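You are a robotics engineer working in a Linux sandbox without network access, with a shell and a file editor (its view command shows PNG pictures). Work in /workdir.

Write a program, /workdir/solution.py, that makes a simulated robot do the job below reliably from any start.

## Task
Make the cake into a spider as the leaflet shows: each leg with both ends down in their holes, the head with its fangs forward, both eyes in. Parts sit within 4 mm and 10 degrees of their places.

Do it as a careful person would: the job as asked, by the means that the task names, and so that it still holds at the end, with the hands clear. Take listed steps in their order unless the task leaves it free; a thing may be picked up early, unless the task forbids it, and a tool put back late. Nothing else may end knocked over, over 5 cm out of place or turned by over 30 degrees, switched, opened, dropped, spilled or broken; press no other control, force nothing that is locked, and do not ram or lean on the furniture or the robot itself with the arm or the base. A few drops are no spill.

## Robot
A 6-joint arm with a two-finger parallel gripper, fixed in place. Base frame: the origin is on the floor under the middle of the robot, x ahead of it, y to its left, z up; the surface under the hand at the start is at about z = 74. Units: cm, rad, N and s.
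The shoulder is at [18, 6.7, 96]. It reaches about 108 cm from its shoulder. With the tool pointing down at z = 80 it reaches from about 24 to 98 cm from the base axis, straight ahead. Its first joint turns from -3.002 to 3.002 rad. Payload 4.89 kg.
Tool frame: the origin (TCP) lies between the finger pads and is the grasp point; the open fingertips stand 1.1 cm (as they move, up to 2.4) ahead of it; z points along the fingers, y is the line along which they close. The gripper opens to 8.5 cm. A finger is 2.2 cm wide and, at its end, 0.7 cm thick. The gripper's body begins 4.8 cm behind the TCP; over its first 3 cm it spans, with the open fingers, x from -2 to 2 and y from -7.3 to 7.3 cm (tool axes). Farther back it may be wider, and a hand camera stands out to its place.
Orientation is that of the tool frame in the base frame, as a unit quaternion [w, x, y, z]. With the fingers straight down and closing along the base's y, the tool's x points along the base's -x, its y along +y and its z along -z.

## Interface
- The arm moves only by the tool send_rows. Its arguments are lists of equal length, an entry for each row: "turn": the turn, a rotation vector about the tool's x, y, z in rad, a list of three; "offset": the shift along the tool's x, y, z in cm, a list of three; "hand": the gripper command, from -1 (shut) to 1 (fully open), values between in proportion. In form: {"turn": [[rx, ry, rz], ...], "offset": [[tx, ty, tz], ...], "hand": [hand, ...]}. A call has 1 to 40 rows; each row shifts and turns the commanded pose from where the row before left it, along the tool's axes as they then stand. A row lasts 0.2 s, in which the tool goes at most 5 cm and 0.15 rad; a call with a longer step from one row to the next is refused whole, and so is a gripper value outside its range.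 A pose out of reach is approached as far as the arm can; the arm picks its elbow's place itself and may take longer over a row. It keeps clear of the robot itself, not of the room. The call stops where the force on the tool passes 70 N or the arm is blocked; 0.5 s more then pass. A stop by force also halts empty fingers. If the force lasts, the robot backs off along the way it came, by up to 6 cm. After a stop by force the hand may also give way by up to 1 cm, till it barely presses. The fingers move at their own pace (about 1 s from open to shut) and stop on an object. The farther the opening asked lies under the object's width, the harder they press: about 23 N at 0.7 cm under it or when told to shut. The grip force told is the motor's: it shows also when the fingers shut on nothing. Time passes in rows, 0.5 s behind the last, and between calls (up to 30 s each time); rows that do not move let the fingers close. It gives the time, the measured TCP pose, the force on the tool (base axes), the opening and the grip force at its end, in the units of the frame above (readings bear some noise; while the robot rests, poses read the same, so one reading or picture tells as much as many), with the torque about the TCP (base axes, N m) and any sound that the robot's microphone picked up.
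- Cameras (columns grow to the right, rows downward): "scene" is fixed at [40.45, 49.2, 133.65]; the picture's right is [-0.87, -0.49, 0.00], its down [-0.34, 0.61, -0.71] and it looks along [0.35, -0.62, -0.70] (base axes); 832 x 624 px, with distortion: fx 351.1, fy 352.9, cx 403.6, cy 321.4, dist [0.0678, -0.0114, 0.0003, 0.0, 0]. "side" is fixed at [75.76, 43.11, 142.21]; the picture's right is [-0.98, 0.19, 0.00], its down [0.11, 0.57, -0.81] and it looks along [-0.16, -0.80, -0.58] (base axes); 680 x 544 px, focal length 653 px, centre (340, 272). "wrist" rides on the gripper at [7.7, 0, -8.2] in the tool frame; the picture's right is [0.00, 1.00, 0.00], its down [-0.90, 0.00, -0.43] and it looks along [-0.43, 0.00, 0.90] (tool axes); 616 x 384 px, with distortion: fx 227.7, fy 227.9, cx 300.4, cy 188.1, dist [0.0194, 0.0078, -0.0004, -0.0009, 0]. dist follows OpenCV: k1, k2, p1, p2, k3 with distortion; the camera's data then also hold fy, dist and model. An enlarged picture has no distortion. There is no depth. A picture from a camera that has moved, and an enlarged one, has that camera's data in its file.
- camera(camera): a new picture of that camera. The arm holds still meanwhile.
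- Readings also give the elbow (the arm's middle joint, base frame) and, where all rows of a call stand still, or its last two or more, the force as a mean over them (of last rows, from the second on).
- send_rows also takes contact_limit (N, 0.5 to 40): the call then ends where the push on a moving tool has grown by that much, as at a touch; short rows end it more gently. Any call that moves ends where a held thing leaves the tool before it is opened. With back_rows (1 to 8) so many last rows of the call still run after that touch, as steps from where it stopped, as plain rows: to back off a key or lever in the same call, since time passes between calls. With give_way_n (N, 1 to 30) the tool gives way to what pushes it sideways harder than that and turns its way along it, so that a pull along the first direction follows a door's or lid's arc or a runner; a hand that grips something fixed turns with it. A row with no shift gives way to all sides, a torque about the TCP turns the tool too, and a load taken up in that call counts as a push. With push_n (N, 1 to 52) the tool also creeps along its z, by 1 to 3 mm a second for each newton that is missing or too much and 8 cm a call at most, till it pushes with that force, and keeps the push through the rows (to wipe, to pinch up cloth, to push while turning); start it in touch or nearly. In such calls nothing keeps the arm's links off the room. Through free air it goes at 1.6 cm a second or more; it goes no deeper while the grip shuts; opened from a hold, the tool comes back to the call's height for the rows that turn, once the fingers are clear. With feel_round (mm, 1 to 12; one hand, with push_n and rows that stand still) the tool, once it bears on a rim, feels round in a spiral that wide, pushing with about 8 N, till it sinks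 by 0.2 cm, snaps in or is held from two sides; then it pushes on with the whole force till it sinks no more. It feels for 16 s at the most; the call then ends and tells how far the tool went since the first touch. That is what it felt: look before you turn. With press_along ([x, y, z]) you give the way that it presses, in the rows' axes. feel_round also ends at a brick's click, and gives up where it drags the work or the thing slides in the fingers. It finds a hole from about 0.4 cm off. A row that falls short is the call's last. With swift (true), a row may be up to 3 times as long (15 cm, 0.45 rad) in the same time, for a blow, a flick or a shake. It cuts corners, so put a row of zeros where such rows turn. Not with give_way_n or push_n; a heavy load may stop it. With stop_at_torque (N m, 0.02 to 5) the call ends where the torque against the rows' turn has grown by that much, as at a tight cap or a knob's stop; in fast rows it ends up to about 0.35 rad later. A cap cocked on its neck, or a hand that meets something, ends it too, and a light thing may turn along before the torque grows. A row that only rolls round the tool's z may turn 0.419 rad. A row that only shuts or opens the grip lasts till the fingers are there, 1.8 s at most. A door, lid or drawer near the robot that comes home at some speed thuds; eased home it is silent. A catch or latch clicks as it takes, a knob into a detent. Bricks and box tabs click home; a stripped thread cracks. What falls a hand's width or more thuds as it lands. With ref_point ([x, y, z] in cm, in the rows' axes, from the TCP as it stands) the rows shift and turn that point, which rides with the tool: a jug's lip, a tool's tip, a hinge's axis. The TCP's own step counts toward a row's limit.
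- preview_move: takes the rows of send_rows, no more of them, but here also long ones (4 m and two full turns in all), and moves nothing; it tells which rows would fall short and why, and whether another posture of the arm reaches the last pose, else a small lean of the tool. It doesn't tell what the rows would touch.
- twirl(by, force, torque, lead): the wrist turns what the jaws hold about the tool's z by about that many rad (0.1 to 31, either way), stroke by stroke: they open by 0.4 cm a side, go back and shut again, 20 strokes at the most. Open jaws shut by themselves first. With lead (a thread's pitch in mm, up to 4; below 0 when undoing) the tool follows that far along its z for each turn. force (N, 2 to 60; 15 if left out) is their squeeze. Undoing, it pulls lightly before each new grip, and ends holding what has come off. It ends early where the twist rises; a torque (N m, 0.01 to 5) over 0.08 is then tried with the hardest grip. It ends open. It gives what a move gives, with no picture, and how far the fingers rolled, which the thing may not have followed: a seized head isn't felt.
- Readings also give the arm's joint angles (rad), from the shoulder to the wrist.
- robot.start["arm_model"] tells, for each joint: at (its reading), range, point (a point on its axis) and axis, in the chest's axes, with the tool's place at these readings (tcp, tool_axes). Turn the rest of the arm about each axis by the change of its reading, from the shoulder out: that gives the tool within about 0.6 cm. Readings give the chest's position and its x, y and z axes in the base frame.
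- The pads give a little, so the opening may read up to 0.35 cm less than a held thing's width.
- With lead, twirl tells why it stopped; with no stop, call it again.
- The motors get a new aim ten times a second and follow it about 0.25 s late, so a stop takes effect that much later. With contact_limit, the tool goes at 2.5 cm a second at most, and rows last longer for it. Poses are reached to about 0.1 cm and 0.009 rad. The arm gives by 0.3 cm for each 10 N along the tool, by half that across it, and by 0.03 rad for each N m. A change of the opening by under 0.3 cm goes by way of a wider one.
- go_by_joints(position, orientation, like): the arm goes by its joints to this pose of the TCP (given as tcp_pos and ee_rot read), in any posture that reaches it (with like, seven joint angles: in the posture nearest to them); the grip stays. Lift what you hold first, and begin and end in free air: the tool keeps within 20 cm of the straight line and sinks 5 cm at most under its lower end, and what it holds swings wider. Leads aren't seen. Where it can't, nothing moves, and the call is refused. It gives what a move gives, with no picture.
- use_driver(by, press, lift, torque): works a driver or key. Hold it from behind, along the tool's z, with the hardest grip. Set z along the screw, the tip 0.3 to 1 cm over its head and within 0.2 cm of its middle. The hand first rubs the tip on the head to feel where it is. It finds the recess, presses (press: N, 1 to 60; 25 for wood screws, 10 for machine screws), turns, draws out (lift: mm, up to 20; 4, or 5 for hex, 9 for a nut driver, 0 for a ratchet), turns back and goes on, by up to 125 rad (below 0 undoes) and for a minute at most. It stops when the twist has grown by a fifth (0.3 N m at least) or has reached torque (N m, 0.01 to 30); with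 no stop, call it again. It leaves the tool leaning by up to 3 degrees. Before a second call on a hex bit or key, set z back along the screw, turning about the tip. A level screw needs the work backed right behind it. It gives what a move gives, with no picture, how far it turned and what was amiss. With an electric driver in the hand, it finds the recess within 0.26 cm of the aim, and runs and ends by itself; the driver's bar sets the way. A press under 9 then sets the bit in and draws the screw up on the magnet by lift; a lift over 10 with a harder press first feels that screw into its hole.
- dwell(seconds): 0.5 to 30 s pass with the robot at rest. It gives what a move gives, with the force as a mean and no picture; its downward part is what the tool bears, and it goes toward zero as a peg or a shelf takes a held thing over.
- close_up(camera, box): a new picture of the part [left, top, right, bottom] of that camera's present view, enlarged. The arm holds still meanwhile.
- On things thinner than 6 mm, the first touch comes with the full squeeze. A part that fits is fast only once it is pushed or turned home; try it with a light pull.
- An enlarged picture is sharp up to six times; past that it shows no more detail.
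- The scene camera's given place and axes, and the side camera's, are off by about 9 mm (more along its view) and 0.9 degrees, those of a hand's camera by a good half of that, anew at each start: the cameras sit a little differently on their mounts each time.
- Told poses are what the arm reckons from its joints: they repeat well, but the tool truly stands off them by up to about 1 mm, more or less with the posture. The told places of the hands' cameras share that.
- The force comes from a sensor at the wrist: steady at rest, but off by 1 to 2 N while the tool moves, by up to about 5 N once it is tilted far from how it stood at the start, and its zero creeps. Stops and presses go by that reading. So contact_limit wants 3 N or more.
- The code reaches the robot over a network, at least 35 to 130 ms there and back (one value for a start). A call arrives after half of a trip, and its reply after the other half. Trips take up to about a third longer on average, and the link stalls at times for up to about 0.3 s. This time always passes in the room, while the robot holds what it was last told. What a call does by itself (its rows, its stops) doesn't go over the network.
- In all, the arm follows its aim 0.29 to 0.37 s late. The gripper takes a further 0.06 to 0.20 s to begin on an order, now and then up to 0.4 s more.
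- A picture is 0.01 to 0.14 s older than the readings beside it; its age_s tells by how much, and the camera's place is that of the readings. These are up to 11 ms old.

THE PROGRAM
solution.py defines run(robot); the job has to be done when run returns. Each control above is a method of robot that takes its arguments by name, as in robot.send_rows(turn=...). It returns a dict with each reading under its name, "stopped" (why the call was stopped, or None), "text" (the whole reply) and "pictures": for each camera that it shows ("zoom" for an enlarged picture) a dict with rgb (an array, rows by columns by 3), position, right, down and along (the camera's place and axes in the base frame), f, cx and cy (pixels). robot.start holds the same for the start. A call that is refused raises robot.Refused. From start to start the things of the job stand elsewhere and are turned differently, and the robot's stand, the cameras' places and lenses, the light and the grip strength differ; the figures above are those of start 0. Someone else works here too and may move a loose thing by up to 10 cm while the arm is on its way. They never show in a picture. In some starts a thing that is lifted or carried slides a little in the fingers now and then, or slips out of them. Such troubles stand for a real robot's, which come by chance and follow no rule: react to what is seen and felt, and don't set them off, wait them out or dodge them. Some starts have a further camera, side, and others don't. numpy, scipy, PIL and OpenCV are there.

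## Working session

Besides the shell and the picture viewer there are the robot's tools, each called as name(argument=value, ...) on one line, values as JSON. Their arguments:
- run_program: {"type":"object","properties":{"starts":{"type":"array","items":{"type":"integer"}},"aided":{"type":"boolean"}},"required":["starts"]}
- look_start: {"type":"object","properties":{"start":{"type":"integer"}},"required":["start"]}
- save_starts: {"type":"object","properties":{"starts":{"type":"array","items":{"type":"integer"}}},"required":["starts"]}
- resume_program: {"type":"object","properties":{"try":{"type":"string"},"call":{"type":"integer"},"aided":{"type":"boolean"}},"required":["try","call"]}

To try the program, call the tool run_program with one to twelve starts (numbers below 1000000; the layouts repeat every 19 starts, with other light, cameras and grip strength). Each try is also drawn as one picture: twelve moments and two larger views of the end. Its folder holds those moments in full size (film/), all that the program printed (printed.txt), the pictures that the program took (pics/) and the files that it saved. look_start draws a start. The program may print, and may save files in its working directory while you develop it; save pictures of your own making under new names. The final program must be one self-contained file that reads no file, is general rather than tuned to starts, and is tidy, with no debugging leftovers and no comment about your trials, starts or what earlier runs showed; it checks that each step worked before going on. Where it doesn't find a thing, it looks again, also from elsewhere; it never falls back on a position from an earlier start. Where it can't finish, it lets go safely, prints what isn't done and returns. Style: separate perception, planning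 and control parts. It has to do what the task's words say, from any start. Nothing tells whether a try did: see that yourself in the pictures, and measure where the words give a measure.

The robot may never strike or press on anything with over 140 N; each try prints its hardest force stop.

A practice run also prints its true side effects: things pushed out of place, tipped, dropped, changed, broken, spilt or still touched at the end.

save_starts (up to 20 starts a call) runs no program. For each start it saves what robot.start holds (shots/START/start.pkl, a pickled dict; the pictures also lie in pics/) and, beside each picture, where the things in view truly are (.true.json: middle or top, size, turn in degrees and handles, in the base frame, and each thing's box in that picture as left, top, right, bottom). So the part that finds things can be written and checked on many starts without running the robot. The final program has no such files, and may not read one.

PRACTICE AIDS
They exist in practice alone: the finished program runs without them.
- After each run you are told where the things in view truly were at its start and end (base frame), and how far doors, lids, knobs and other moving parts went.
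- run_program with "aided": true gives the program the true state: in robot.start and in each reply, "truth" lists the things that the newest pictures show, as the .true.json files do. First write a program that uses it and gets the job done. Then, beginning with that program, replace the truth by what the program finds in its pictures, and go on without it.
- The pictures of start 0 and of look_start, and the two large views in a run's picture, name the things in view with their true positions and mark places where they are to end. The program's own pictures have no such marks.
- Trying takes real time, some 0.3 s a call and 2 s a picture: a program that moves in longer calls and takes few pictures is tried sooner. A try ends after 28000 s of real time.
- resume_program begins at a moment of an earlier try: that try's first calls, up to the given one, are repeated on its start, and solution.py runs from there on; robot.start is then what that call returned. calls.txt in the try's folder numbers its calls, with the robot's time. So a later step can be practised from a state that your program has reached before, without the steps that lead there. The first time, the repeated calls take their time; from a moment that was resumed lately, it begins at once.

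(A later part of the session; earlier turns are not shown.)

run_program(starts=[11,35,42,43,44,45,46,47,48,49,50,51], aided=true)

```text
start 11: the program ran to its end; ended at 1018 s after 535 calls; force stops 0; side effects: none; picture: runs/031_start11/film.png
truly, at the start (base frame, cm): long chocolate leg middle [86.9, -8.4, 80.2], turned 111.0 degrees; short chocolate leg middle [82.7, -10.9, 79.6], turned 111.0 degrees; long chocolate leg middle [78.0, -11.8, 80.2], turned 111.0 degrees; short chocolate leg middle [73.8, -14.3, 79.6], turned 111.0 degrees; long chocolate leg middle [49.4, -57.0, 80.2], turned 141.0 degrees; short chocolate leg middle [47.0, -61.3, 79.6], turned 141.0 degrees; long chocolate leg middle [43.4, -64.5, 80.2], turned 141.0 degrees; short chocolate leg middle [40.9, -68.7, 79.6], turned 141.0 degrees; chocolate spider head middle [20.3, -60.9, 75.9], turned -107.0 degrees; sugar eye middle [38.0, -74.2, 75.5], turned -146.0 degrees; sugar eye middle [43.9, -53.1, 75.0], turned 43.0 degrees; drying block middle [80.0, -10.5, 77.1], turned -159.0 degrees
truly, at the end (base frame, cm): long chocolate leg middle [62.1, -27.5, 80.2], turned 77.0 degrees; short chocolate leg middle [65.4, -30.0, 79.6], turned 50.0 degrees; long chocolate leg middle [68.8, -37.1, 80.2], turned -7.0 degrees; short chocolate leg middle [67.6, -33.2, 79.6], turned 21.0 degrees; long chocolate leg middle [61.2, -44.8, 80.2], turned -83.0 degrees; short chocolate leg middle [57.2, -43.5, 79.6], turned -112.0 degrees; long chocolate leg middle [51.5, -38.0, 80.2], turned -167.0 degrees; short chocolate leg middle [54.1, -41.3, 79.6], turned -139.0 degrees; chocolate spider head middle [57.2, -33.2, 80.6], turned -136.0 degrees; sugar eye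 middle [56.2, -34.0, 82.8], turned -58.0 degrees; sugar eye middle [23.1, -63.5, 74.9], turned 89.0 degrees; topper stand middle [35.7, -47.9, 75.1], turned -108.0 degrees; drying block middle [44.5, -62.3, 77.1], turned -129.0 degrees
right eye: there is no free spot on the table
right eye: there is no free spot on the table
right eye: there is no free spot on the table
right eye: there is no free spot on the table
right eye: there is no free spot on the table
Not done: right eye

start 35: the program ran to its end; ended at 667 s after 331 calls; force stops 0; side effects: none; picture: runs/031_start35/film.png
truly, at the start (base frame, cm): long chocolate leg middle [87.6, 7.1, 80.2], turned 168.0 degrees; short chocolate leg middle [87.4, 2.3, 79.6], turned 168.0 degrees; long chocolate leg middle [85.5, -2.2, 80.2], turned 168.0 degrees; short chocolate leg middle [85.3, -7.1, 79.6], turned 168.0 degrees; long chocolate leg middle [51.3, -45.3, 80.2], turned 132.0 degrees; short chocolate leg middle [48.3, -49.1, 79.6], turned 132.0 degrees; long chocolate leg middle [44.2, -51.7, 80.2], turned 132.0 degrees; short chocolate leg middle [41.1, -55.5, 79.6], turned 132.0 degrees; chocolate spider head middle [27.6, -53.1, 75.9], turned -141.0 degrees; sugar eye middle [49.2, -59.9, 75.5], turned 121.0 degrees; sugar eye middle [42.9, -24.0, 75.5], turned -12.0 degrees; topper stand middle [36.8, -39.6, 75.1], turned -135.0 degrees; drying block middle [45.7, -49.8, 77.1], turned -138.0 degrees
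truly, at the end (base frame, cm): long chocolate leg middle [65.6, -16.8, 80.2], turned 78.0 degrees; short chocolate leg middle [68.9, -19.4, 79.6], turned 50.0 degrees; long chocolate leg middle [72.4, -26.5, 80.2], turned -7.0 degrees; short chocolate leg middle [71.1, -22.6, 79.6], turned 22.0 degrees; long chocolate leg middle [64.7, -34.2, 80.2], turned -82.0 degrees; short chocolate leg middle [60.8, -32.9, 79.6], turned -110.0 degrees; long chocolate leg middle [55.1, -27.4, 80.2], turned -167.0 degrees; short chocolate leg middle [57.6, -30.7, 79.6], turned -139.0 degrees; chocolate spider head middle [60.8, -22.6, 80.6], turned -136.0 degrees; sugar eye middle [61.5, -21.7, 82.8], turned 39.0 degrees; sugar eye middle [59.8, -23.2, 82.8], turned -5.0 degrees; cake board middle [64.5, -26.3, 78.4], turned -135.0 degrees; leaflet middle [85.1, -39.4, 87.3], turned -136.0 degrees; drying block middle [85.6, 0.2, 77.1], turned -102.0 degrees; topper stand middle [36.8, -39.6, 75.1], turned -135.0 degrees; drying block middle [45.7, -49.8, 77.1], turned -138.0 degrees
The spider is complete.

start 42: the program ran to its end; ended at 683 s after 356 calls; force stops 0; side effects: none; picture: runs/031_start42/film.png
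truly, at the start (base frame, cm): long chocolate leg middle [89.3, -3.9, 80.2], turned 126.0 degrees; short chocolate leg middle [85.9, -7.4, 79.6], turned 126.0 degrees; long chocolate leg middle [81.5, -9.6, 80.2], turned 126.0 degrees; short chocolate leg middle [78.1, -13.0, 79.6], turned 126.0 degrees; long chocolate leg middle [52.9, -50.3, 80.2], turned 136.0 degrees; short chocolate leg middle [50.2, -54.3, 79.6], turned 136.0 degrees; long chocolate leg middle [46.3, -57.2, 80.2], turned 136.0 degrees; short chocolate leg middle [43.5, -61.2, 79.6], turned 136.0 degrees; chocolate spider head middle [38.1, -40.0, 75.7], turned 43.0 degrees; sugar eye middle [31.2, -64.8, 75.5], turned 5.0 degrees; sugar eye middle [34.5, -56.7, 75.5], turned 25.0 degrees; cake board middle [64.5, -33.3, 78.4], turned -135.0 degrees; drying block middle [47.6, -55.2, 77.1], turned -134.0 degrees; topper stand middle [32.2, -47.5, 75.1], turned -138.0 degrees; leaflet middle [80.9, -49.9, 87.3], turned -136.0 degrees
truly, at the end (base frame, cm): long chocolate leg middle [65.6, -23.9, 80.2], turned 77.0 degrees; short chocolate leg middle [68.9, -26.5, 79.6], turned 49.0 degrees; long chocolate leg middle [72.4, -33.5, 80.2], turned -7.0 degrees; short chocolate leg middle [71.1, -29.6, 79.6], turned 22.0 degrees; long chocolate leg middle [64.8, -41.3, 80.2], turned -84.0 degrees; short chocolate leg middle [60.8, -40.0, 79.6], turned -110.0 degrees; long chocolate leg middle [55.1, -34.6, 80.2], turned -167.0 degrees; short chocolate leg middle [57.6, -37.8, 79.6], turned -139.0 degrees; chocolate spider head middle [60.8, -29.7, 80.6], turned -137.0 degrees; sugar eye middle [61.5, -28.8, 82.8], turned 97.0 degrees; sugar eye middle [59.8, -30.4, 82.8], turned 74.0 degrees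; cake board middle [64.5, -33.3, 78.4], turned -135.0 degrees; leaflet middle [80.9, -49.9, 87.3], turned -136.0 degrees; drying block middle [83.2, -7.8, 77.1], turned -144.0 degrees; drying block middle [47.6, -55.2, 77.1], turned -134.0 degrees; topper stand middle [32.2, -47.5, 75.1], turned -138.0 degrees
The spider is complete.

start 43: the program ran to its end; ended at 682 s after 340 calls; force stops 0; side effects: none; picture: runs/031_start43/film.png
truly, at the start (base frame, cm): long chocolate leg middle [78.2, -25.0, 80.2], turned 172.0 degrees; short chocolate leg middle [78.3, -29.9, 79.6], turned 172.0 degrees; long chocolate leg middle [76.8, -34.5, 80.2], turned 172.0 degrees; short chocolate leg middle [76.9, -39.4, 79.6], turned 172.0 degrees; long chocolate leg middle [42.9, -68.3, 80.2], turned 140.0 degrees; short chocolate leg middle [40.4, -72.5, 79.6], turned 140.0 degrees; long chocolate leg middle [36.7, -75.6, 80.2], turned 140.0 degrees; short chocolate leg middle [34.3, -79.8, 79.6], turned 140.0 degrees; chocolate spider head middle [16.9, -74.9, 75.9], turned -162.0 degrees; sugar eye middle [23.7, -87.5, 75.5], turned -117.0 degrees; sugar eye middle [35.5, -59.8, 75.5], turned -15.0 degrees; cake board middle [53.9, -51.0, 78.4], turned -135.0 degrees; topper stand middle [26.2, -64.3, 75.1], turned -135.0 degrees; drying block middle [37.9, -73.5, 77.1], turned -130.0 degrees
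truly, at the end (base frame, cm): long chocolate leg middle [55.1, -41.5, 80.2], turned 77.0 degrees; short chocolate leg middle [58.3, -44.1, 79.6], turned 48.0 degrees; long chocolate leg middle [61.8, -51.3, 80.2], turned -7.0 degrees; short chocolate leg middle [60.5, -47.3, 79.6], turned 21.0 degrees; long chocolate leg middle [54.2, -58.9, 80.2], turned -83.0 degrees; short chocolate leg middle [50.2, -57.7, 79.6], turned -112.0 degrees; long chocolate leg middle [44.5, -52.2, 80.2], turned -167.0 degrees; short chocolate leg middle [47.0, -55.4, 79.6], turned -139.0 degrees; chocolate spider head middle [50.2, -47.4, 80.6], turned -136.0 degrees; sugar eye middle [50.9, -46.5, 82.8], turned -142.0 degrees; sugar eye middle [49.3, -48.0, 82.8], turned -38.0 degrees; cake board middle [53.9, -51.0, 78.4], turned -135.0 degrees; leaflet middle [71.0, -68.1, 87.3], turned -135.0 degrees; drying block middle [76.7, -32.1, 77.1], turned -98.0 degrees; drying block middle [37.9, -73.5, 77.1], turned -130.0 degrees; topper stand middle [26.2, -64.3, 75.1], turned -135.0 degrees
The spider is complete.

start 44: the program ran to its end; ended at 689 s after 335 calls; force stops 0; side effects: none; picture: runs/031_start44/film.png
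truly, at the start (base frame, cm): long chocolate leg middle [91.3, -6.1, 80.2], turned 121.0 degrees; short chocolate leg middle [87.6, -9.3, 79.6], turned 121.0 degrees; long chocolate leg middle [83.1, -11.1, 80.2], turned 121.0 degrees; short chocolate leg middle [79.4, -14.2, 79.6], turned 121.0 degrees; long chocolate leg middle [55.4, -55.3, 80.2], turned 139.0 degrees; short chocolate leg middle [52.8, -59.4, 79.6], turned 139.0 degrees; long chocolate leg middle [49.0, -62.5, 80.2], turned 139.0 degrees; short chocolate leg middle [46.5, -66.6, 79.6], turned 139.0 degrees; chocolate spider head middle [33.8, -71.5, 75.9], turned 66.0 degrees; sugar eye middle [37.7, -43.8, 75.5], turned 68.0 degrees; sugar eye middle [47.0, -41.4, 75.5], turned 136.0 degrees; topper stand middle [40.3, -50.2, 75.1], turned -135.0 degrees; drying block middle [50.3, -60.4, 77.1], turned -131.0 degrees
truly, at the end (base frame, cm): long chocolate leg middle [69.1, -27.4, 80.2], turned 77.0 degrees; short chocolate leg middle [72.4, -30.0, 79.6], turned 49.0 degrees; long chocolate leg middle [75.9, -37.1, 80.2], turned -8.0 degrees; short chocolate leg middle [74.7, -33.2, 79.6], turned 20.0 degrees; long chocolate leg middle [68.3, -44.8, 80.2], turned -83.0 degrees; short chocolate leg middle [64.3, -43.5, 79.6], turned -112.0 degrees; long chocolate leg middle [58.6, -38.0, 80.2], turned -167.0 degrees; short chocolate leg middle [61.1, -41.3, 79.6], turned -139.0 degrees; chocolate spider head middle [64.4, -33.2, 80.6], turned -139.0 degrees; sugar eye middle [65.0, -32.3, 82.8], turned 147.0 degrees; sugar eye middle [63.4, -33.8, 82.8], turned 146.0 degrees; cake board middle [68.0, -36.9, 78.4], turned -135.0 degrees; leaflet middle [88.2, -50.7, 87.3], turned -135.0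 degrees; drying block middle [84.9, -9.4, 77.1], turned -149.0 degrees; drying block middle [50.3, -60.4, 77.1], turned -131.0 degrees; topper stand middle [40.3, -50.2, 75.1], turned -135.0 degrees
The spider is complete.

start 45: the program ran to its end; ended at 643 s after 328 calls; force stops 0; side effects: none; picture: runs/031_start45/film.png
truly, at the start (base frame, cm): long chocolate leg middle [68.0, -8.3, 80.2], turned 159.0 degrees; short chocolate leg middle [67.0, -13.0, 79.6], turned 159.0 degrees; long chocolate leg middle [64.5, -17.2, 80.2], turned 159.0 degrees; short chocolate leg middle [63.6, -22.0, 79.6], turned 159.0 degrees; long chocolate leg middle [36.7, -65.1, 80.2], turned 118.0 degrees; short chocolate leg middle [32.8, -68.1, 79.6], turned 117.0 degrees; long chocolate leg middle [28.2, -69.6, 80.2], turned 118.0 degrees; short chocolate leg middle [24.3, -72.5, 79.6], turned 117.0 degrees; chocolate spider head middle [24.3, -47.2, 75.7], turned 83.0 degrees; sugar eye middle [14.3, -66.7, 75.5], turned 37.0 degrees; sugar eye middle [13.7, -59.8, 75.5], turned -127.0 degrees; drying block middle [65.0, -14.8, 77.1], turned -111.0 degrees; cake board middle [50.4, -40.4, 78.4], turned -135.0 degrees; marker cap middle [78.3, 1.3, 74.5], turned 25.0 degrees; leaflet middle [67.5, -57.5, 87.3], turned -135.0 degrees
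truly, at the end (base frame, cm): long chocolate leg middle [51.6, -30.9, 80.2], turned 77.0 degrees; short chocolate leg middle [57.0, -36.7, 79.6], turned 21.0 degrees; long chocolate leg middle [58.3, -40.7, 80.2], turned -7.0 degrees; short chocolate leg middle [43.5, -44.8, 79.6], turned -139.0 degrees; long chocolate leg middle [50.6, -48.3, 80.2], turned -83.0 degrees; short chocolate leg middle [46.6, -47.1, 79.6], turned -111.0 degrees; long chocolate leg middle [40.9, -41.5, 80.2], turned -167.0 degrees; short chocolate leg middle [54.8, -33.5, 79.6], turned 50.0 degrees; chocolate spider head middle [46.7, -36.7, 80.6], turned -136.0 degrees; sugar eye middle [47.4, -35.8, 82.8], turned -18.0 degrees; sugar eye middle [45.7, -37.4, 82.8], turned -95.0 degrees; cake board middle [50.4, -40.4, 78.4], turned -135.0 degrees; leaflet middle [67.5, -57.5, 87.3], turned -135.0 degrees; drying block middle [65.0, -14.8, 77.1], turned -111.0 degrees; topper stand middle [23.7, -53.8, 75.1], turned -141.0 degrees; drying block middle [30.1, -68.1, 77.1], turned -153.0 degrees
The spider is complete.

start 46: the program ran to its end; ended at 641 s after 326 calls; force stops 0; side effects: none; picture: runs/031_start46/film.png
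truly, at the start (base frame, cm): long chocolate leg middle [95.2, -13.5, 80.2], turned 167.0 degrees; short chocolate leg middle [94.9, -18.4, 79.6], turned 167.0 degrees; long chocolate leg middle [93.0, -22.9, 80.2], turned 167.0 degrees; short chocolate leg middle [92.7, -27.7, 79.6], turned 167.0 degrees; long chocolate leg middle [53.7, -59.8, 80.2], turned 140.0 degrees; short chocolate leg middle [51.2, -64.0, 79.6], turned 140.0 degrees; long chocolate leg middle [47.6, -67.2, 80.2], turned 140.0 degrees; short chocolate leg middle [45.1, -71.4, 79.6], turned 140.0 degrees; chocolate spider head middle [23.0, -68.9, 75.9], turned 63.0 degrees; sugar eye middle [34.7, -71.8, 75.5], turned 30.0 degrees; sugar eye middle [40.9, -43.4, 75.5], turned -15.0 degrees; cake board middle [64.5, -40.4, 78.4], turned -135.0 degrees; topper stand middle [36.8, -53.7, 75.1], turned -135.0 degrees
truly, at the end (base frame, cm): long chocolate leg middle [65.7, -30.9, 80.2], turned 76.0 degrees; short chocolate leg middle [68.9, -33.5, 79.6], turned 48.0 degrees; long chocolate leg middle [72.4, -40.6, 80.2], turned -7.0 degrees; short chocolate leg middle [71.1, -36.7, 79.6], turned 22.0 degrees; long chocolate leg middle [64.7, -48.4, 80.2], turned -83.0 degrees; short chocolate leg middle [60.8, -47.1, 79.6], turned -111.0 degrees; long chocolate leg middle [55.1, -41.6, 80.2], turned -167.0 degrees; short chocolate leg middle [57.6, -44.8, 79.6], turned -139.0 degrees; chocolate spider head middle [60.8, -36.7, 80.6], turned -137.0 degrees; sugar eye middle [61.5, -35.9, 82.8], turned 123.0 degrees; sugar eye middle [59.8, -37.3, 82.8], turned 5.0 degrees; cake board middle [64.5, -40.4, 78.4], turned -135.0 degrees; leaflet middle [81.6, -57.5, 87.3], turned -135.0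 degrees; drying block middle [93.1, -20.4, 77.1], turned -103.0 degrees; drying block middle [48.8, -65.1, 77.1], turned -130.0 degrees; topper stand middle [36.8, -53.7, 75.1], turned -135.0 degrees
The spider is complete.

start 47: the program ran to its end; ended at 737 s after 407 calls; force stops 0; side effects: none; picture: runs/031_start47/film.png
truly, at the start (base frame, cm): long chocolate leg middle [84.2, 6.8, 80.2], turned 144.0 degrees; short chocolate leg middle [82.0, 2.5, 79.6], turned 144.0 degrees; long chocolate leg middle [78.6, -0.9, 80.2], turned 144.0 degrees; short chocolate leg middle [76.4, -5.3, 79.6], turned 144.0 degrees; long chocolate leg middle [43.7, -42.9, 80.2], turned 138.0 degrees; short chocolate leg middle [41.1, -47.0, 79.6], turned 138.0 degrees; long chocolate leg middle [37.3, -50.0, 80.2], turned 138.0 degrees; short chocolate leg middle [34.6, -54.1, 79.6], turned 138.0 degrees; chocolate spider head middle [50.2, -57.9, 75.9], turned -173.0 degrees; sugar eye middle [33.9, -28.8, 75.5], turned 126.0 degrees; sugar eye middle [40.9, -60.7, 75.5], turned 25.0 degrees; drying block middle [38.5, -47.9, 77.1], turned -132.0 degrees; topper stand middle [33.2, -36.0, 75.1], turned -135.0 degrees
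truly, at the end (base frame, cm): long chocolate leg middle [62.0, -13.3, 80.2], turned 77.0 degrees; short chocolate leg middle [67.6, -19.0, 79.6], turned 21.0 degrees; long chocolate leg middle [68.9, -23.0, 80.2], turned -7.0 degrees; short chocolate leg middle [54.1, -27.1, 79.6], turned -139.0 degrees; long chocolate leg middle [61.2, -30.6, 80.2], turned -83.0 degrees; short chocolate leg middle [57.2, -29.4, 79.6], turned -111.0 degrees; long chocolate leg middle [51.5, -23.9, 80.2], turned -167.0 degrees; short chocolate leg middle [65.4, -15.8, 79.6], turned 49.0 degrees; chocolate spider head middle [26.4, -61.9, 75.9], turned 82.0 degrees; sugar eye middle [33.9, -28.8, 75.5], turned 126.0 degrees; sugar eye middle [40.9, -60.7, 75.5], turned 25.0 degrees; cake board middle [61.0, -22.7, 78.4], turned -135.0 degrees; leaflet middle [76.5, -40.9, 87.3], turned -137.0 degrees; topper stand middle [33.2, -36.0, 75.1], turned -135.0 degrees; drying block middle [38.5, -47.9, 77.1], turned -132.0 degrees; drying block middle [79.6, 1.3, 77.1], turned -126.0 degrees
head: the head is not in the fingers
head: no head where it was seen
head: no head where it was seen
head: no head to take
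head: no head where it was seen
Not done: head, left eye, right eye

start 48: the program ran to its end; ended at 658 s after 328 calls; force stops 0; side effects: none; picture: runs/031_start48/film.png
truly, at the start (base frame, cm): long chocolate leg middle [82.4, -1.9, 80.2], turned 155.0 degrees; short chocolate leg middle [81.1, -6.6, 79.6], turned 155.0 degrees; long chocolate leg middle [78.4, -10.6, 80.2], turned 155.0 degrees; short chocolate leg middle [77.1, -15.3, 79.6], turned 155.0 degrees; long chocolate leg middle [48.6, -51.4, 80.2], turned 119.0 degrees; short chocolate leg middle [44.8, -54.5, 79.6], turned 119.0 degrees; long chocolate leg middle [40.2, -56.1, 80.2], turned 119.0 degrees; short chocolate leg middle [36.4, -59.1, 79.6], turned 119.0 degrees; chocolate spider head middle [28.5, -39.7, 75.9], turned 118.0 degrees; sugar eye middle [42.8, -37.8, 75.5], turned -54.0 degrees; sugar eye middle [24.3, -48.9, 75.5], turned 24.0 degrees; cake board middle [61.0, -29.8, 78.4], turned -135.0 degrees; drying block middle [79.0, -8.3, 77.1], turned -115.0 degrees
truly, at the end (base frame, cm): long chocolate leg middle [62.1, -20.4, 80.2], turned 77.0 degrees; short chocolate leg middle [65.4, -22.9, 79.6], turned 49.0 degrees; long chocolate leg middle [68.9, -30.1, 80.2], turned -7.0 degrees; short chocolate leg middle [67.6, -26.1, 79.6], turned 21.0 degrees; long chocolate leg middle [61.2, -37.7, 80.2], turned -83.0 degrees; short chocolate leg middle [57.2, -36.4, 79.6], turned -111.0 degrees; long chocolate leg middle [51.5, -30.9, 80.2], turned -167.0 degrees; short chocolate leg middle [54.1, -34.2, 79.6], turned -139.0 degrees; chocolate spider head middle [57.3, -26.2, 80.6], turned -137.0 degrees; sugar eye middle [56.3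, -26.8, 82.8], turned -72.0 degrees; sugar eye middle [58.0, -25.3, 82.8], turned 164.0 degrees; cake board middle [61.0, -29.8, 78.4], turned -135.0 degrees; leaflet middle [78.0, -46.9, 87.3], turned -134.0 degrees; drying block middle [79.0, -8.3, 77.1], turned -115.0 degrees; topper stand middle [33.3, -43.1, 75.1], turned -135.0 degrees; drying block middle [42.1, -54.5, 77.1], turned -151.0 degrees
The spider is complete.

start 49: the program ran to its end; ended at 1014 s after 532 calls; force stops 0; side effects: none; picture: runs/031_start49/film.png
truly, at the start (base frame, cm): long chocolate leg middle [86.9, -8.4, 80.2], turned 111.0 degrees; short chocolate leg middle [82.7, -10.9, 79.6], turned 111.0 degrees; long chocolate leg middle [78.0, -11.8, 80.2], turned 111.0 degrees; short chocolate leg middle [73.8, -14.3, 79.6], turned 111.0 degrees; long chocolate leg middle [49.4, -57.0, 80.2], turned 141.0 degrees; short chocolate leg middle [47.0, -61.3, 79.6], turned 141.0 degrees; long chocolate leg middle [43.4, -64.5, 80.2], turned 141.0 degrees; short chocolate leg middle [40.9, -68.7, 79.6], turned 141.0 degrees; chocolate spider head middle [20.3, -60.9, 75.9], turned -107.0 degrees; sugar eye middle [38.0, -74.2, 75.5], turned -146.0 degrees; sugar eye middle [43.9, -53.1, 75.0], turned 43.0 degrees; cake board middle [61.0, -36.9, 78.4], turned -135.0 degrees; topper stand middle [35.7, -47.9, 75.1], turned -108.0 degrees; drying block middle [44.5, -62.3, 77.1], turned -129.0 degrees; leaflet middle [83.5, -47.8, 87.3], turned -134.0 degrees; drying block middle [80.0, -10.5, 77.1], turned -159.0 degrees
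truly, at the end (base frame, cm): long chocolate leg middle [62.1, -27.5, 80.2], turned 77.0 degrees; short chocolate leg middle [65.4, -30.0, 79.6], turned 50.0 degrees; long chocolate leg middle [68.9, -37.2, 80.2], turned -6.0 degrees; short chocolate leg middle [67.6, -33.2, 79.6], turned 22.0 degrees; long chocolate leg middle [61.1, -44.8, 80.2], turned -83.0 degrees; short chocolate leg middle [57.2, -43.5, 79.6], turned -111.0 degrees; long chocolate leg middle [51.5, -38.1, 80.2], turned -167.0 degrees; short chocolate leg middle [54.0, -41.3, 79.6], turned -139.0 degrees; chocolate spider head middle [57.2, -33.2, 80.6], turned -136.0 degrees; sugar eye middle [56.2, -33.9, 82.8], turned -65.0 degrees; sugar eye middle [23.2, -63.4, 74.9], turned 90.0 degrees; topper stand middle [35.7, -47.9, 75.1], turned -108.0 degrees; drying block middle [44.5, -62.3, 77.1], turned -129.0 degrees
right eye: there is no free spot on the table
right eye: there is no free spot on the table
right eye: there is no free spot on the table
right eye: there is no free spot on the table
right eye: there is no free spot on the table
Not done: right eye

start 50: the program ran to its end; ended at 645 s after 326 calls; force stops 0; side effects: none; picture: runs/031_start50/film.png
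truly, at the start (base frame, cm): long chocolate leg middle [90.3, -12.7, 80.2], turned 102.0 degrees; short chocolate leg middle [85.8, -14.5, 79.6], turned 102.0 degrees; long chocolate leg middle [80.9, -14.8, 80.2], turned 102.0 degrees; short chocolate leg middle [76.4, -16.6, 79.6], turned 102.0 degrees; long chocolate leg middle [49.6, -55.8, 80.2], turned 142.0 degrees; short chocolate leg middle [47.3, -60.1, 79.6], turned 142.0 degrees; long chocolate leg middle [43.7, -63.4, 80.2], turned 142.0 degrees; short chocolate leg middle [41.3, -67.6, 79.6], turned 142.0 degrees; chocolate spider head middle [27.2, -68.7, 75.9], turned -121.0 degrees; sugar eye middle [35.9, -71.8, 75.5], turned 68.0 degrees; sugar eye middle [27.7, -46.0, 75.5], turned -100.0 degrees; cake board middle [61.0, -36.9, 78.4], turned -135.0 degrees; drying block middle [83.2, -13.8, 77.1], turned -168.0 degrees
truly, at the end (base frame, cm): long chocolate leg middle [62.1, -27.5, 80.2], turned 77.0 degrees; short chocolate leg middle [65.4, -30.0, 79.6], turned 49.0 degrees; long chocolate leg middle [68.9, -37.1, 80.2], turned -7.0 degrees; short chocolate leg middle [67.6, -33.1, 79.6], turned 20.0 degrees; long chocolate leg middle [61.2, -44.8, 80.2], turned -84.0 degrees; short chocolate leg middle [57.3, -43.5, 79.6], turned -112.0 degrees; long chocolate leg middle [51.5, -38.0, 80.2], turned -167.0 degrees; short chocolate leg middle [54.1, -41.3, 79.6], turned -139.0 degrees; chocolate spider head middle [57.2, -33.2, 80.6], turned -136.0 degrees; sugar eye middle [57.9, -32.2, 82.8], turned -32.0 degrees; sugar eye middle [56.3, -33.9, 82.8], turned -72.0 degrees; cake board middle [61.0, -36.9, 78.4], turned -135.0 degrees; leaflet middle [78.1, -54.0, 87.3], turned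 -135.0 degrees; drying block middle [83.2, -13.8, 77.1], turned -168.0 degrees; drying block middle [44.8, -61.2, 77.1], turned -128.0 degrees; topper stand middle [33.3, -50.2, 75.1], turned -135.0 degrees
The spider is complete.

start 51: the program ran to its end; ended at 660 s after 326 calls; force stops 0; side effects: none; picture: runs/031_start51/film.png
truly, at the start (base frame, cm): long chocolate leg middle [78.0, -9.7, 80.2], turned 161.0 degrees; short chocolate leg middle [77.1, -14.5, 79.6], turned 161.0 degrees; long chocolate leg middle [74.8, -18.7, 80.2], turned 161.0 degrees; short chocolate leg middle [73.9, -23.5, 79.6], turned 161.0 degrees; long chocolate leg middle [41.2, -57.7, 80.2], turned 138.0 degrees; short chocolate leg middle [38.6, -61.8, 79.6], turned 138.0 degrees; long chocolate leg middle [34.9, -64.9, 80.2], turned 138.0 degrees; short chocolate leg middle [32.3, -69.0, 79.6], turned 138.0 degrees; chocolate spider head middle [29.4, -51.6, 76.7], turned -142.0 degrees; sugar eye middle [34.0, -79.1, 75.5], turned 36.0 degrees; sugar eye middle [32.0, -43.1, 75.5], turned -160.0 degrees; cake board middle [57.4, -40.4, 78.4], turned -135.0 degrees
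truly, at the end (base frame, cm): long chocolate leg middle [58.5, -31.0, 80.2], turned 77.0 degrees; short chocolate leg middle [61.8, -33.5, 79.6], turned 49.0 degrees; long chocolate leg middle [65.3, -40.6, 80.2], turned -7.0 degrees; short chocolate leg middle [64.1, -36.7, 79.6], turned 20.0 degrees; long chocolate leg middle [57.6, -48.3, 80.2], turned -83.0 degrees; short chocolate leg middle [53.7, -47.1, 79.6], turned -111.0 degrees; long chocolate leg middle [48.0, -41.5, 80.2], turned -167.0 degrees; short chocolate leg middle [50.6, -44.8, 79.6], turned -139.0 degrees; chocolate spider head middle [53.8, -36.7, 80.6], turned -135.0 degrees; sugar eye middle [54.4, -35.8, 82.8], turned 128.0 degrees; sugar eye middle [52.8, -37.4, 82.8], turned -122.0 degrees; cake board middle [57.4, -40.4, 78.4], turned -135.0 degrees; leaflet middle [74.5, -57.5, 87.3], turned -135.0 degrees; drying block middle [75.1, -16.3, 77.1], turned -109.0 degrees; drying block middle [36.1, -62.8, 77.1], turned -132.0 degrees; topper stand middle [26.2, -54.0, 75.1], turned -142.0 degrees
The spider is complete.
```

```bash
cd /workdir; python dev/brief.py '031_start11' '031_start47' '031_start49' | grep -v -E "^[A-Z]+ t[0-9]+ c[0-9]+ L[0-9]+: F[0-9.]+( h[7-9][0-9]| h100)+ OK$" | grep -v -E "^  (inspect.* t0|end|PRINT The spider|survey 8 legs)" | cut -c1-260 | awk '!s[$0]++' | head -80
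```

```text
##### 031_start11
RRLL t312 c175 L26: F0.32 h79 h91 h93 h90(v55 0.0,0.0,0.6 r0,0,0) NO[ 0. -0. 0.41] h91 h90(v57 -0.0,0.0,0.8 r0,0,0) NO[ 0.05 -0. 0.63] h89 h87 OK
H t447 c246 L0: F1.32 h93 h95 h98 SLIP h93 OK
  inspect: eye [ 43.55 -52.81  75.03] t98
LE t546 c289 L0: F1.20 h90 h95 h93 stop h91(v89 -0.0,-0.0,0.2 r0,-0,-0) OKd0.3
  inspect: eye [ 43.56 -52.81  75.05] t98
  NOTE bare v93 [ 23. -64.  74.] True
SE t624 c321 L17: F0.58 h90 h88
  inspect: eye [ 22.65 -63.54  75.01] t96
  NOTE bare v100 [ 23. -64.  74.] False
  NOTE bare v101 [ 23. -72.  74.] False
  NOTE bare v102 [ 27. -76.  74.] False
  NOTE bare v103 [ 18. -68.  74.] False
  NOTE bare v104 [ 18. -59.  74.] False
  NOTE bare v105 [ 14. -64.  74.] False
  PRINT right eye: there is no free spot on the table
  survey 0 legs; eye [ 22.7 -63.5 75.1] t96 stand=True
  inspect: eye [ 22.64 -63.55  75.04] t96
  NOTE bare v121 [ 23. -64.  74.] False
  NOTE bare v122 [ 23. -72.  74.] False
  NOTE bare v123 [ 27. -76.  74.] False
  NOTE bare v124 [ 18. -68.  74.] False
  NOTE bare v125 [ 18. -59.  74.] False
  NOTE bare v126 [ 14. -64.  74.] False
  survey 0 legs; eye [ 22.7 -63.5 75. ] t96 stand=True
  inspect: eye [ 22.64 -63.53  75.04] t96
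  NOTE bare v142 [ 23. -64.  74.] False
  NOTE bare v143 [ 23. -72.  74.] False
  NOTE bare v144 [ 27. -76.  74.] False
  NOTE bare v145 [ 18. -68.  74.] False
  NOTE bare v146 [ 18. -59.  74.] False
  NOTE bare v147 [ 14. -64.  74.] False
  inspect: eye [ 22.64 -63.53  75.07] t96
  NOTE bare v163 [ 23. -64.  74.] False
  NOTE bare v164 [ 23. -72.  74.] False
  NOTE bare v165 [ 27. -76.  74.] False
  NOTE bare v166 [ 18. -68.  74.] False
  NOTE bare v167 [ 18. -59.  74.] False
  NOTE bare v168 [ 14. -64.  74.] False
  survey 0 legs; eye [ 22.7 -63.6 75. ] t96 stand=True
  inspect: eye [ 22.64 -63.55  75.  ] t96
  NOTE bare v184 [ 23. -64.  74.] False
  NOTE bare v185 [ 23. -72.  74.] False
  NOTE bare v186 [ 27. -76.  74.] False
  NOTE bare v187 [ 18. -68.  74.] False
  NOTE bare v188 [ 18. -59.  74.] False
  NOTE bare v189 [ 14. -64.  74.] False
  PRINT Not done: right eye
##### 031_start47
RRLL t311 c175 L26: F0.46 h96 h93 h92 h90(v55 0.0,-0.0,0.6 r0,0,0) NO[ 0.01 -0.01 0.43] h91 h88 OK
  inspect: head [ 50.21 -57.93  76.99] t179
  NOTE bare v69 [ 21. -60.  74.] False
  NOTE bare v70 [ 16. -52.  74.] False
  NOTE bare v71 [ 25. -64.  74.] False
  NOTE bare v72 [ 18. -45.  74.] False
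  NOTE bare v73 [ 31. -62.  74.] True
SH t448 c249 L45: F1.00 h100 h0(v76 0.0,0.0,0.0 r0,0,0)
  PRINT head: the head is not in the fingers
  survey 0 legs; head [ 26.6 -62.1 75.1] t107; eye [ 40.9 -60.6 76. ] t0; eye [ 33.9 -28.8 76. ] t0 stand=True
  PRINT head: no head where it was seen
  survey 0 legs; head [102.6 9.9 76.9] t57; eye [ 33.9 -28.8 76. ] t0; eye [ 40.9 -60.7 76. ] t0 stand=True
  survey 0 legs; eye [ 40.9 -60.7 76. ] t0; eye [ 33.9 -28.8 76. ] t0 stand=True
  PRINT head: no head to take
  survey 0 legs; head [ 57.1 -25.3 81.7] t80; eye [ 33.9 -28.8 76. ] t0; eye [ 40.9 -60.6 76. ] t0 stand=True
  PRINT Not done: head, left eye, right eye
##### 031_start49
FRSL t188 c105 L26: F0.16 F0.66 h92 h82 h90 h77 OK
H t439 c243 L0: F1.34 h96 h91 h91 SLIP h93 OK
  inspect: eye [ 43.59 -52.92  75.03] t99
LE t538 c286 L0: F0.90 h81 h88 h90 h97 OKd0.3
  inspect: eye [ 43.59 -52.91  75.04] t99
  NOTE bare v90 [ 23. -64.  74.] True
SE t616 c318 L16: F0.50 h95 h90
  inspect: eye [ 22.75 -63.57  74.98] t96
  NOTE bare v97 [ 23. -64.  74.] False
  NOTE bare v98 [ 23. -72.  74.] False
  NOTE bare v99 [ 27. -76.  74.] False
  NOTE bare v100 [ 18. -68.  74.] False
  NOTE bare v101 [ 18. -59.  74.] False
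  NOTE bare v102 [ 14. -64.  74.] False
```

```bash
cd /workdir && python dev/brief.py '031_start35' '031_start4[234568]' '031_start5*' | grep -v -E "^[A-Z]+ t[0-9]+ c[0-9]+ L[0-9]+: (F[0-9.]+ )+(h[7-9][0-9] |h100 |stop )+OK(d0.3)?$" | grep -v -E "^  (inspect.* t[01]$|end|PRINT The spider|survey 8 legs)" | cut -c1-220
```

```text
##### 031_start35
RLLL t244 c131 L26: F0.54 h93 h89 h94(v44 -0.0,-0.0,-0.0 r-0,3,-1) h91 h87 OK
RRLL t324 c177 L26: F0.54 h96 h93 h87(v55 0.0,-0.0,-0.1 r-1,3,0) h91 h87 OK
H t441 c237 L0: F1.36 h93 h74 h93 SLIP h73 OK
LE t517 c273 L0: F0.76 h86 h97 h97 h60 OK
RE t598 c303 L0: F0.76 h86 h97 h93 h20(v92 0.0,0.0,0.0 r0,0,0) OK
##### 031_start42
RLLL t250 c140 L26: F0.18 F0.34 h95 h97 h97(v46 0.0,0.1,-0.1 r1,3,0) h97 h92 OK
  inspect: head [ 38.46 -39.68  76.37] t44
H t460 c261 L23: F1.04 h85 h89 h88 SLIP h78 OK
##### 031_start43
RRSL t148 c81 L26: F0.34 h96 h92 h93(v31 0.0,0.0,-0.0 r0,4,-0) h95 h91 OK
RRLL t335 c186 L26: F0.28 h97 h63 h98(v56 0.0,0.0,-0.0 r1,6,0) h100 h89 OK
LE t531 c282 L0: F0.84 h80 h82 h82 h85(v85 -0.0,-0.0,0.2 r0,0,-0) OKd0.3
##### 031_start44
RRSL t150 c81 L26: F0.58 h96 h92 h85 h66 OK
RLLL t245 c131 L26: F0.34 h84 h93 h98(v44 -0.0,0.0,-0.0 r1,4,-0) h100 h94 OK
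H t442 c234 L0: SLIP SLIP F2.44 h89 h94 h96 SLIP h97 NO[-0.03 -0.02 1.05] h98 stop h84(v74 -0.0,-0.0,0.2 r-0,-1,-2) OK
##### 031_start45
RLLL t233 c131 L26: F0.38 h92 h64 h100(v44 0.0,-0.0,-0.1 r0,5,0) h100 h94 OK
  inspect: head [ 23.92 -47.04  76.35] t44
##### 031_start46
FLSL t105 c59 L26: F1.14 h93 h92 h95 h88(v27 0.0,-0.0,0.3 r0,0,0) OK
RRLL t314 c175 L17: F0.38 h74 h84(v53 -0.0,-0.1,0.1 r0,6,-0) h97 h87 OK
FRLL t353 c197 L26: F0.28 h97 h88 h94 h86 w67(v60 -0.0,0.1,0.0) OK
##### 031_start48
RLLL t238 c131 L26: F0.44 h93 h95 h98(v44 -0.0,-0.1,-0.1 r0,3,0) h95 h88 OK
H t432 c234 L0: SLIP F0.90 h95 h95 h93 stop h91(v72 0.0,-0.0,0.2 r0,-0,-0) OK
##### 031_start50
H t420 c232 L0: F1.62 h90 h90 h88 SLIP h89(v71 0.0,-0.0,-0.9 r-0,-0,-1) OK
##### 031_start51
H t439 c232 L0: SLIP F1.90 h93 h88 h95 h88 OK
```

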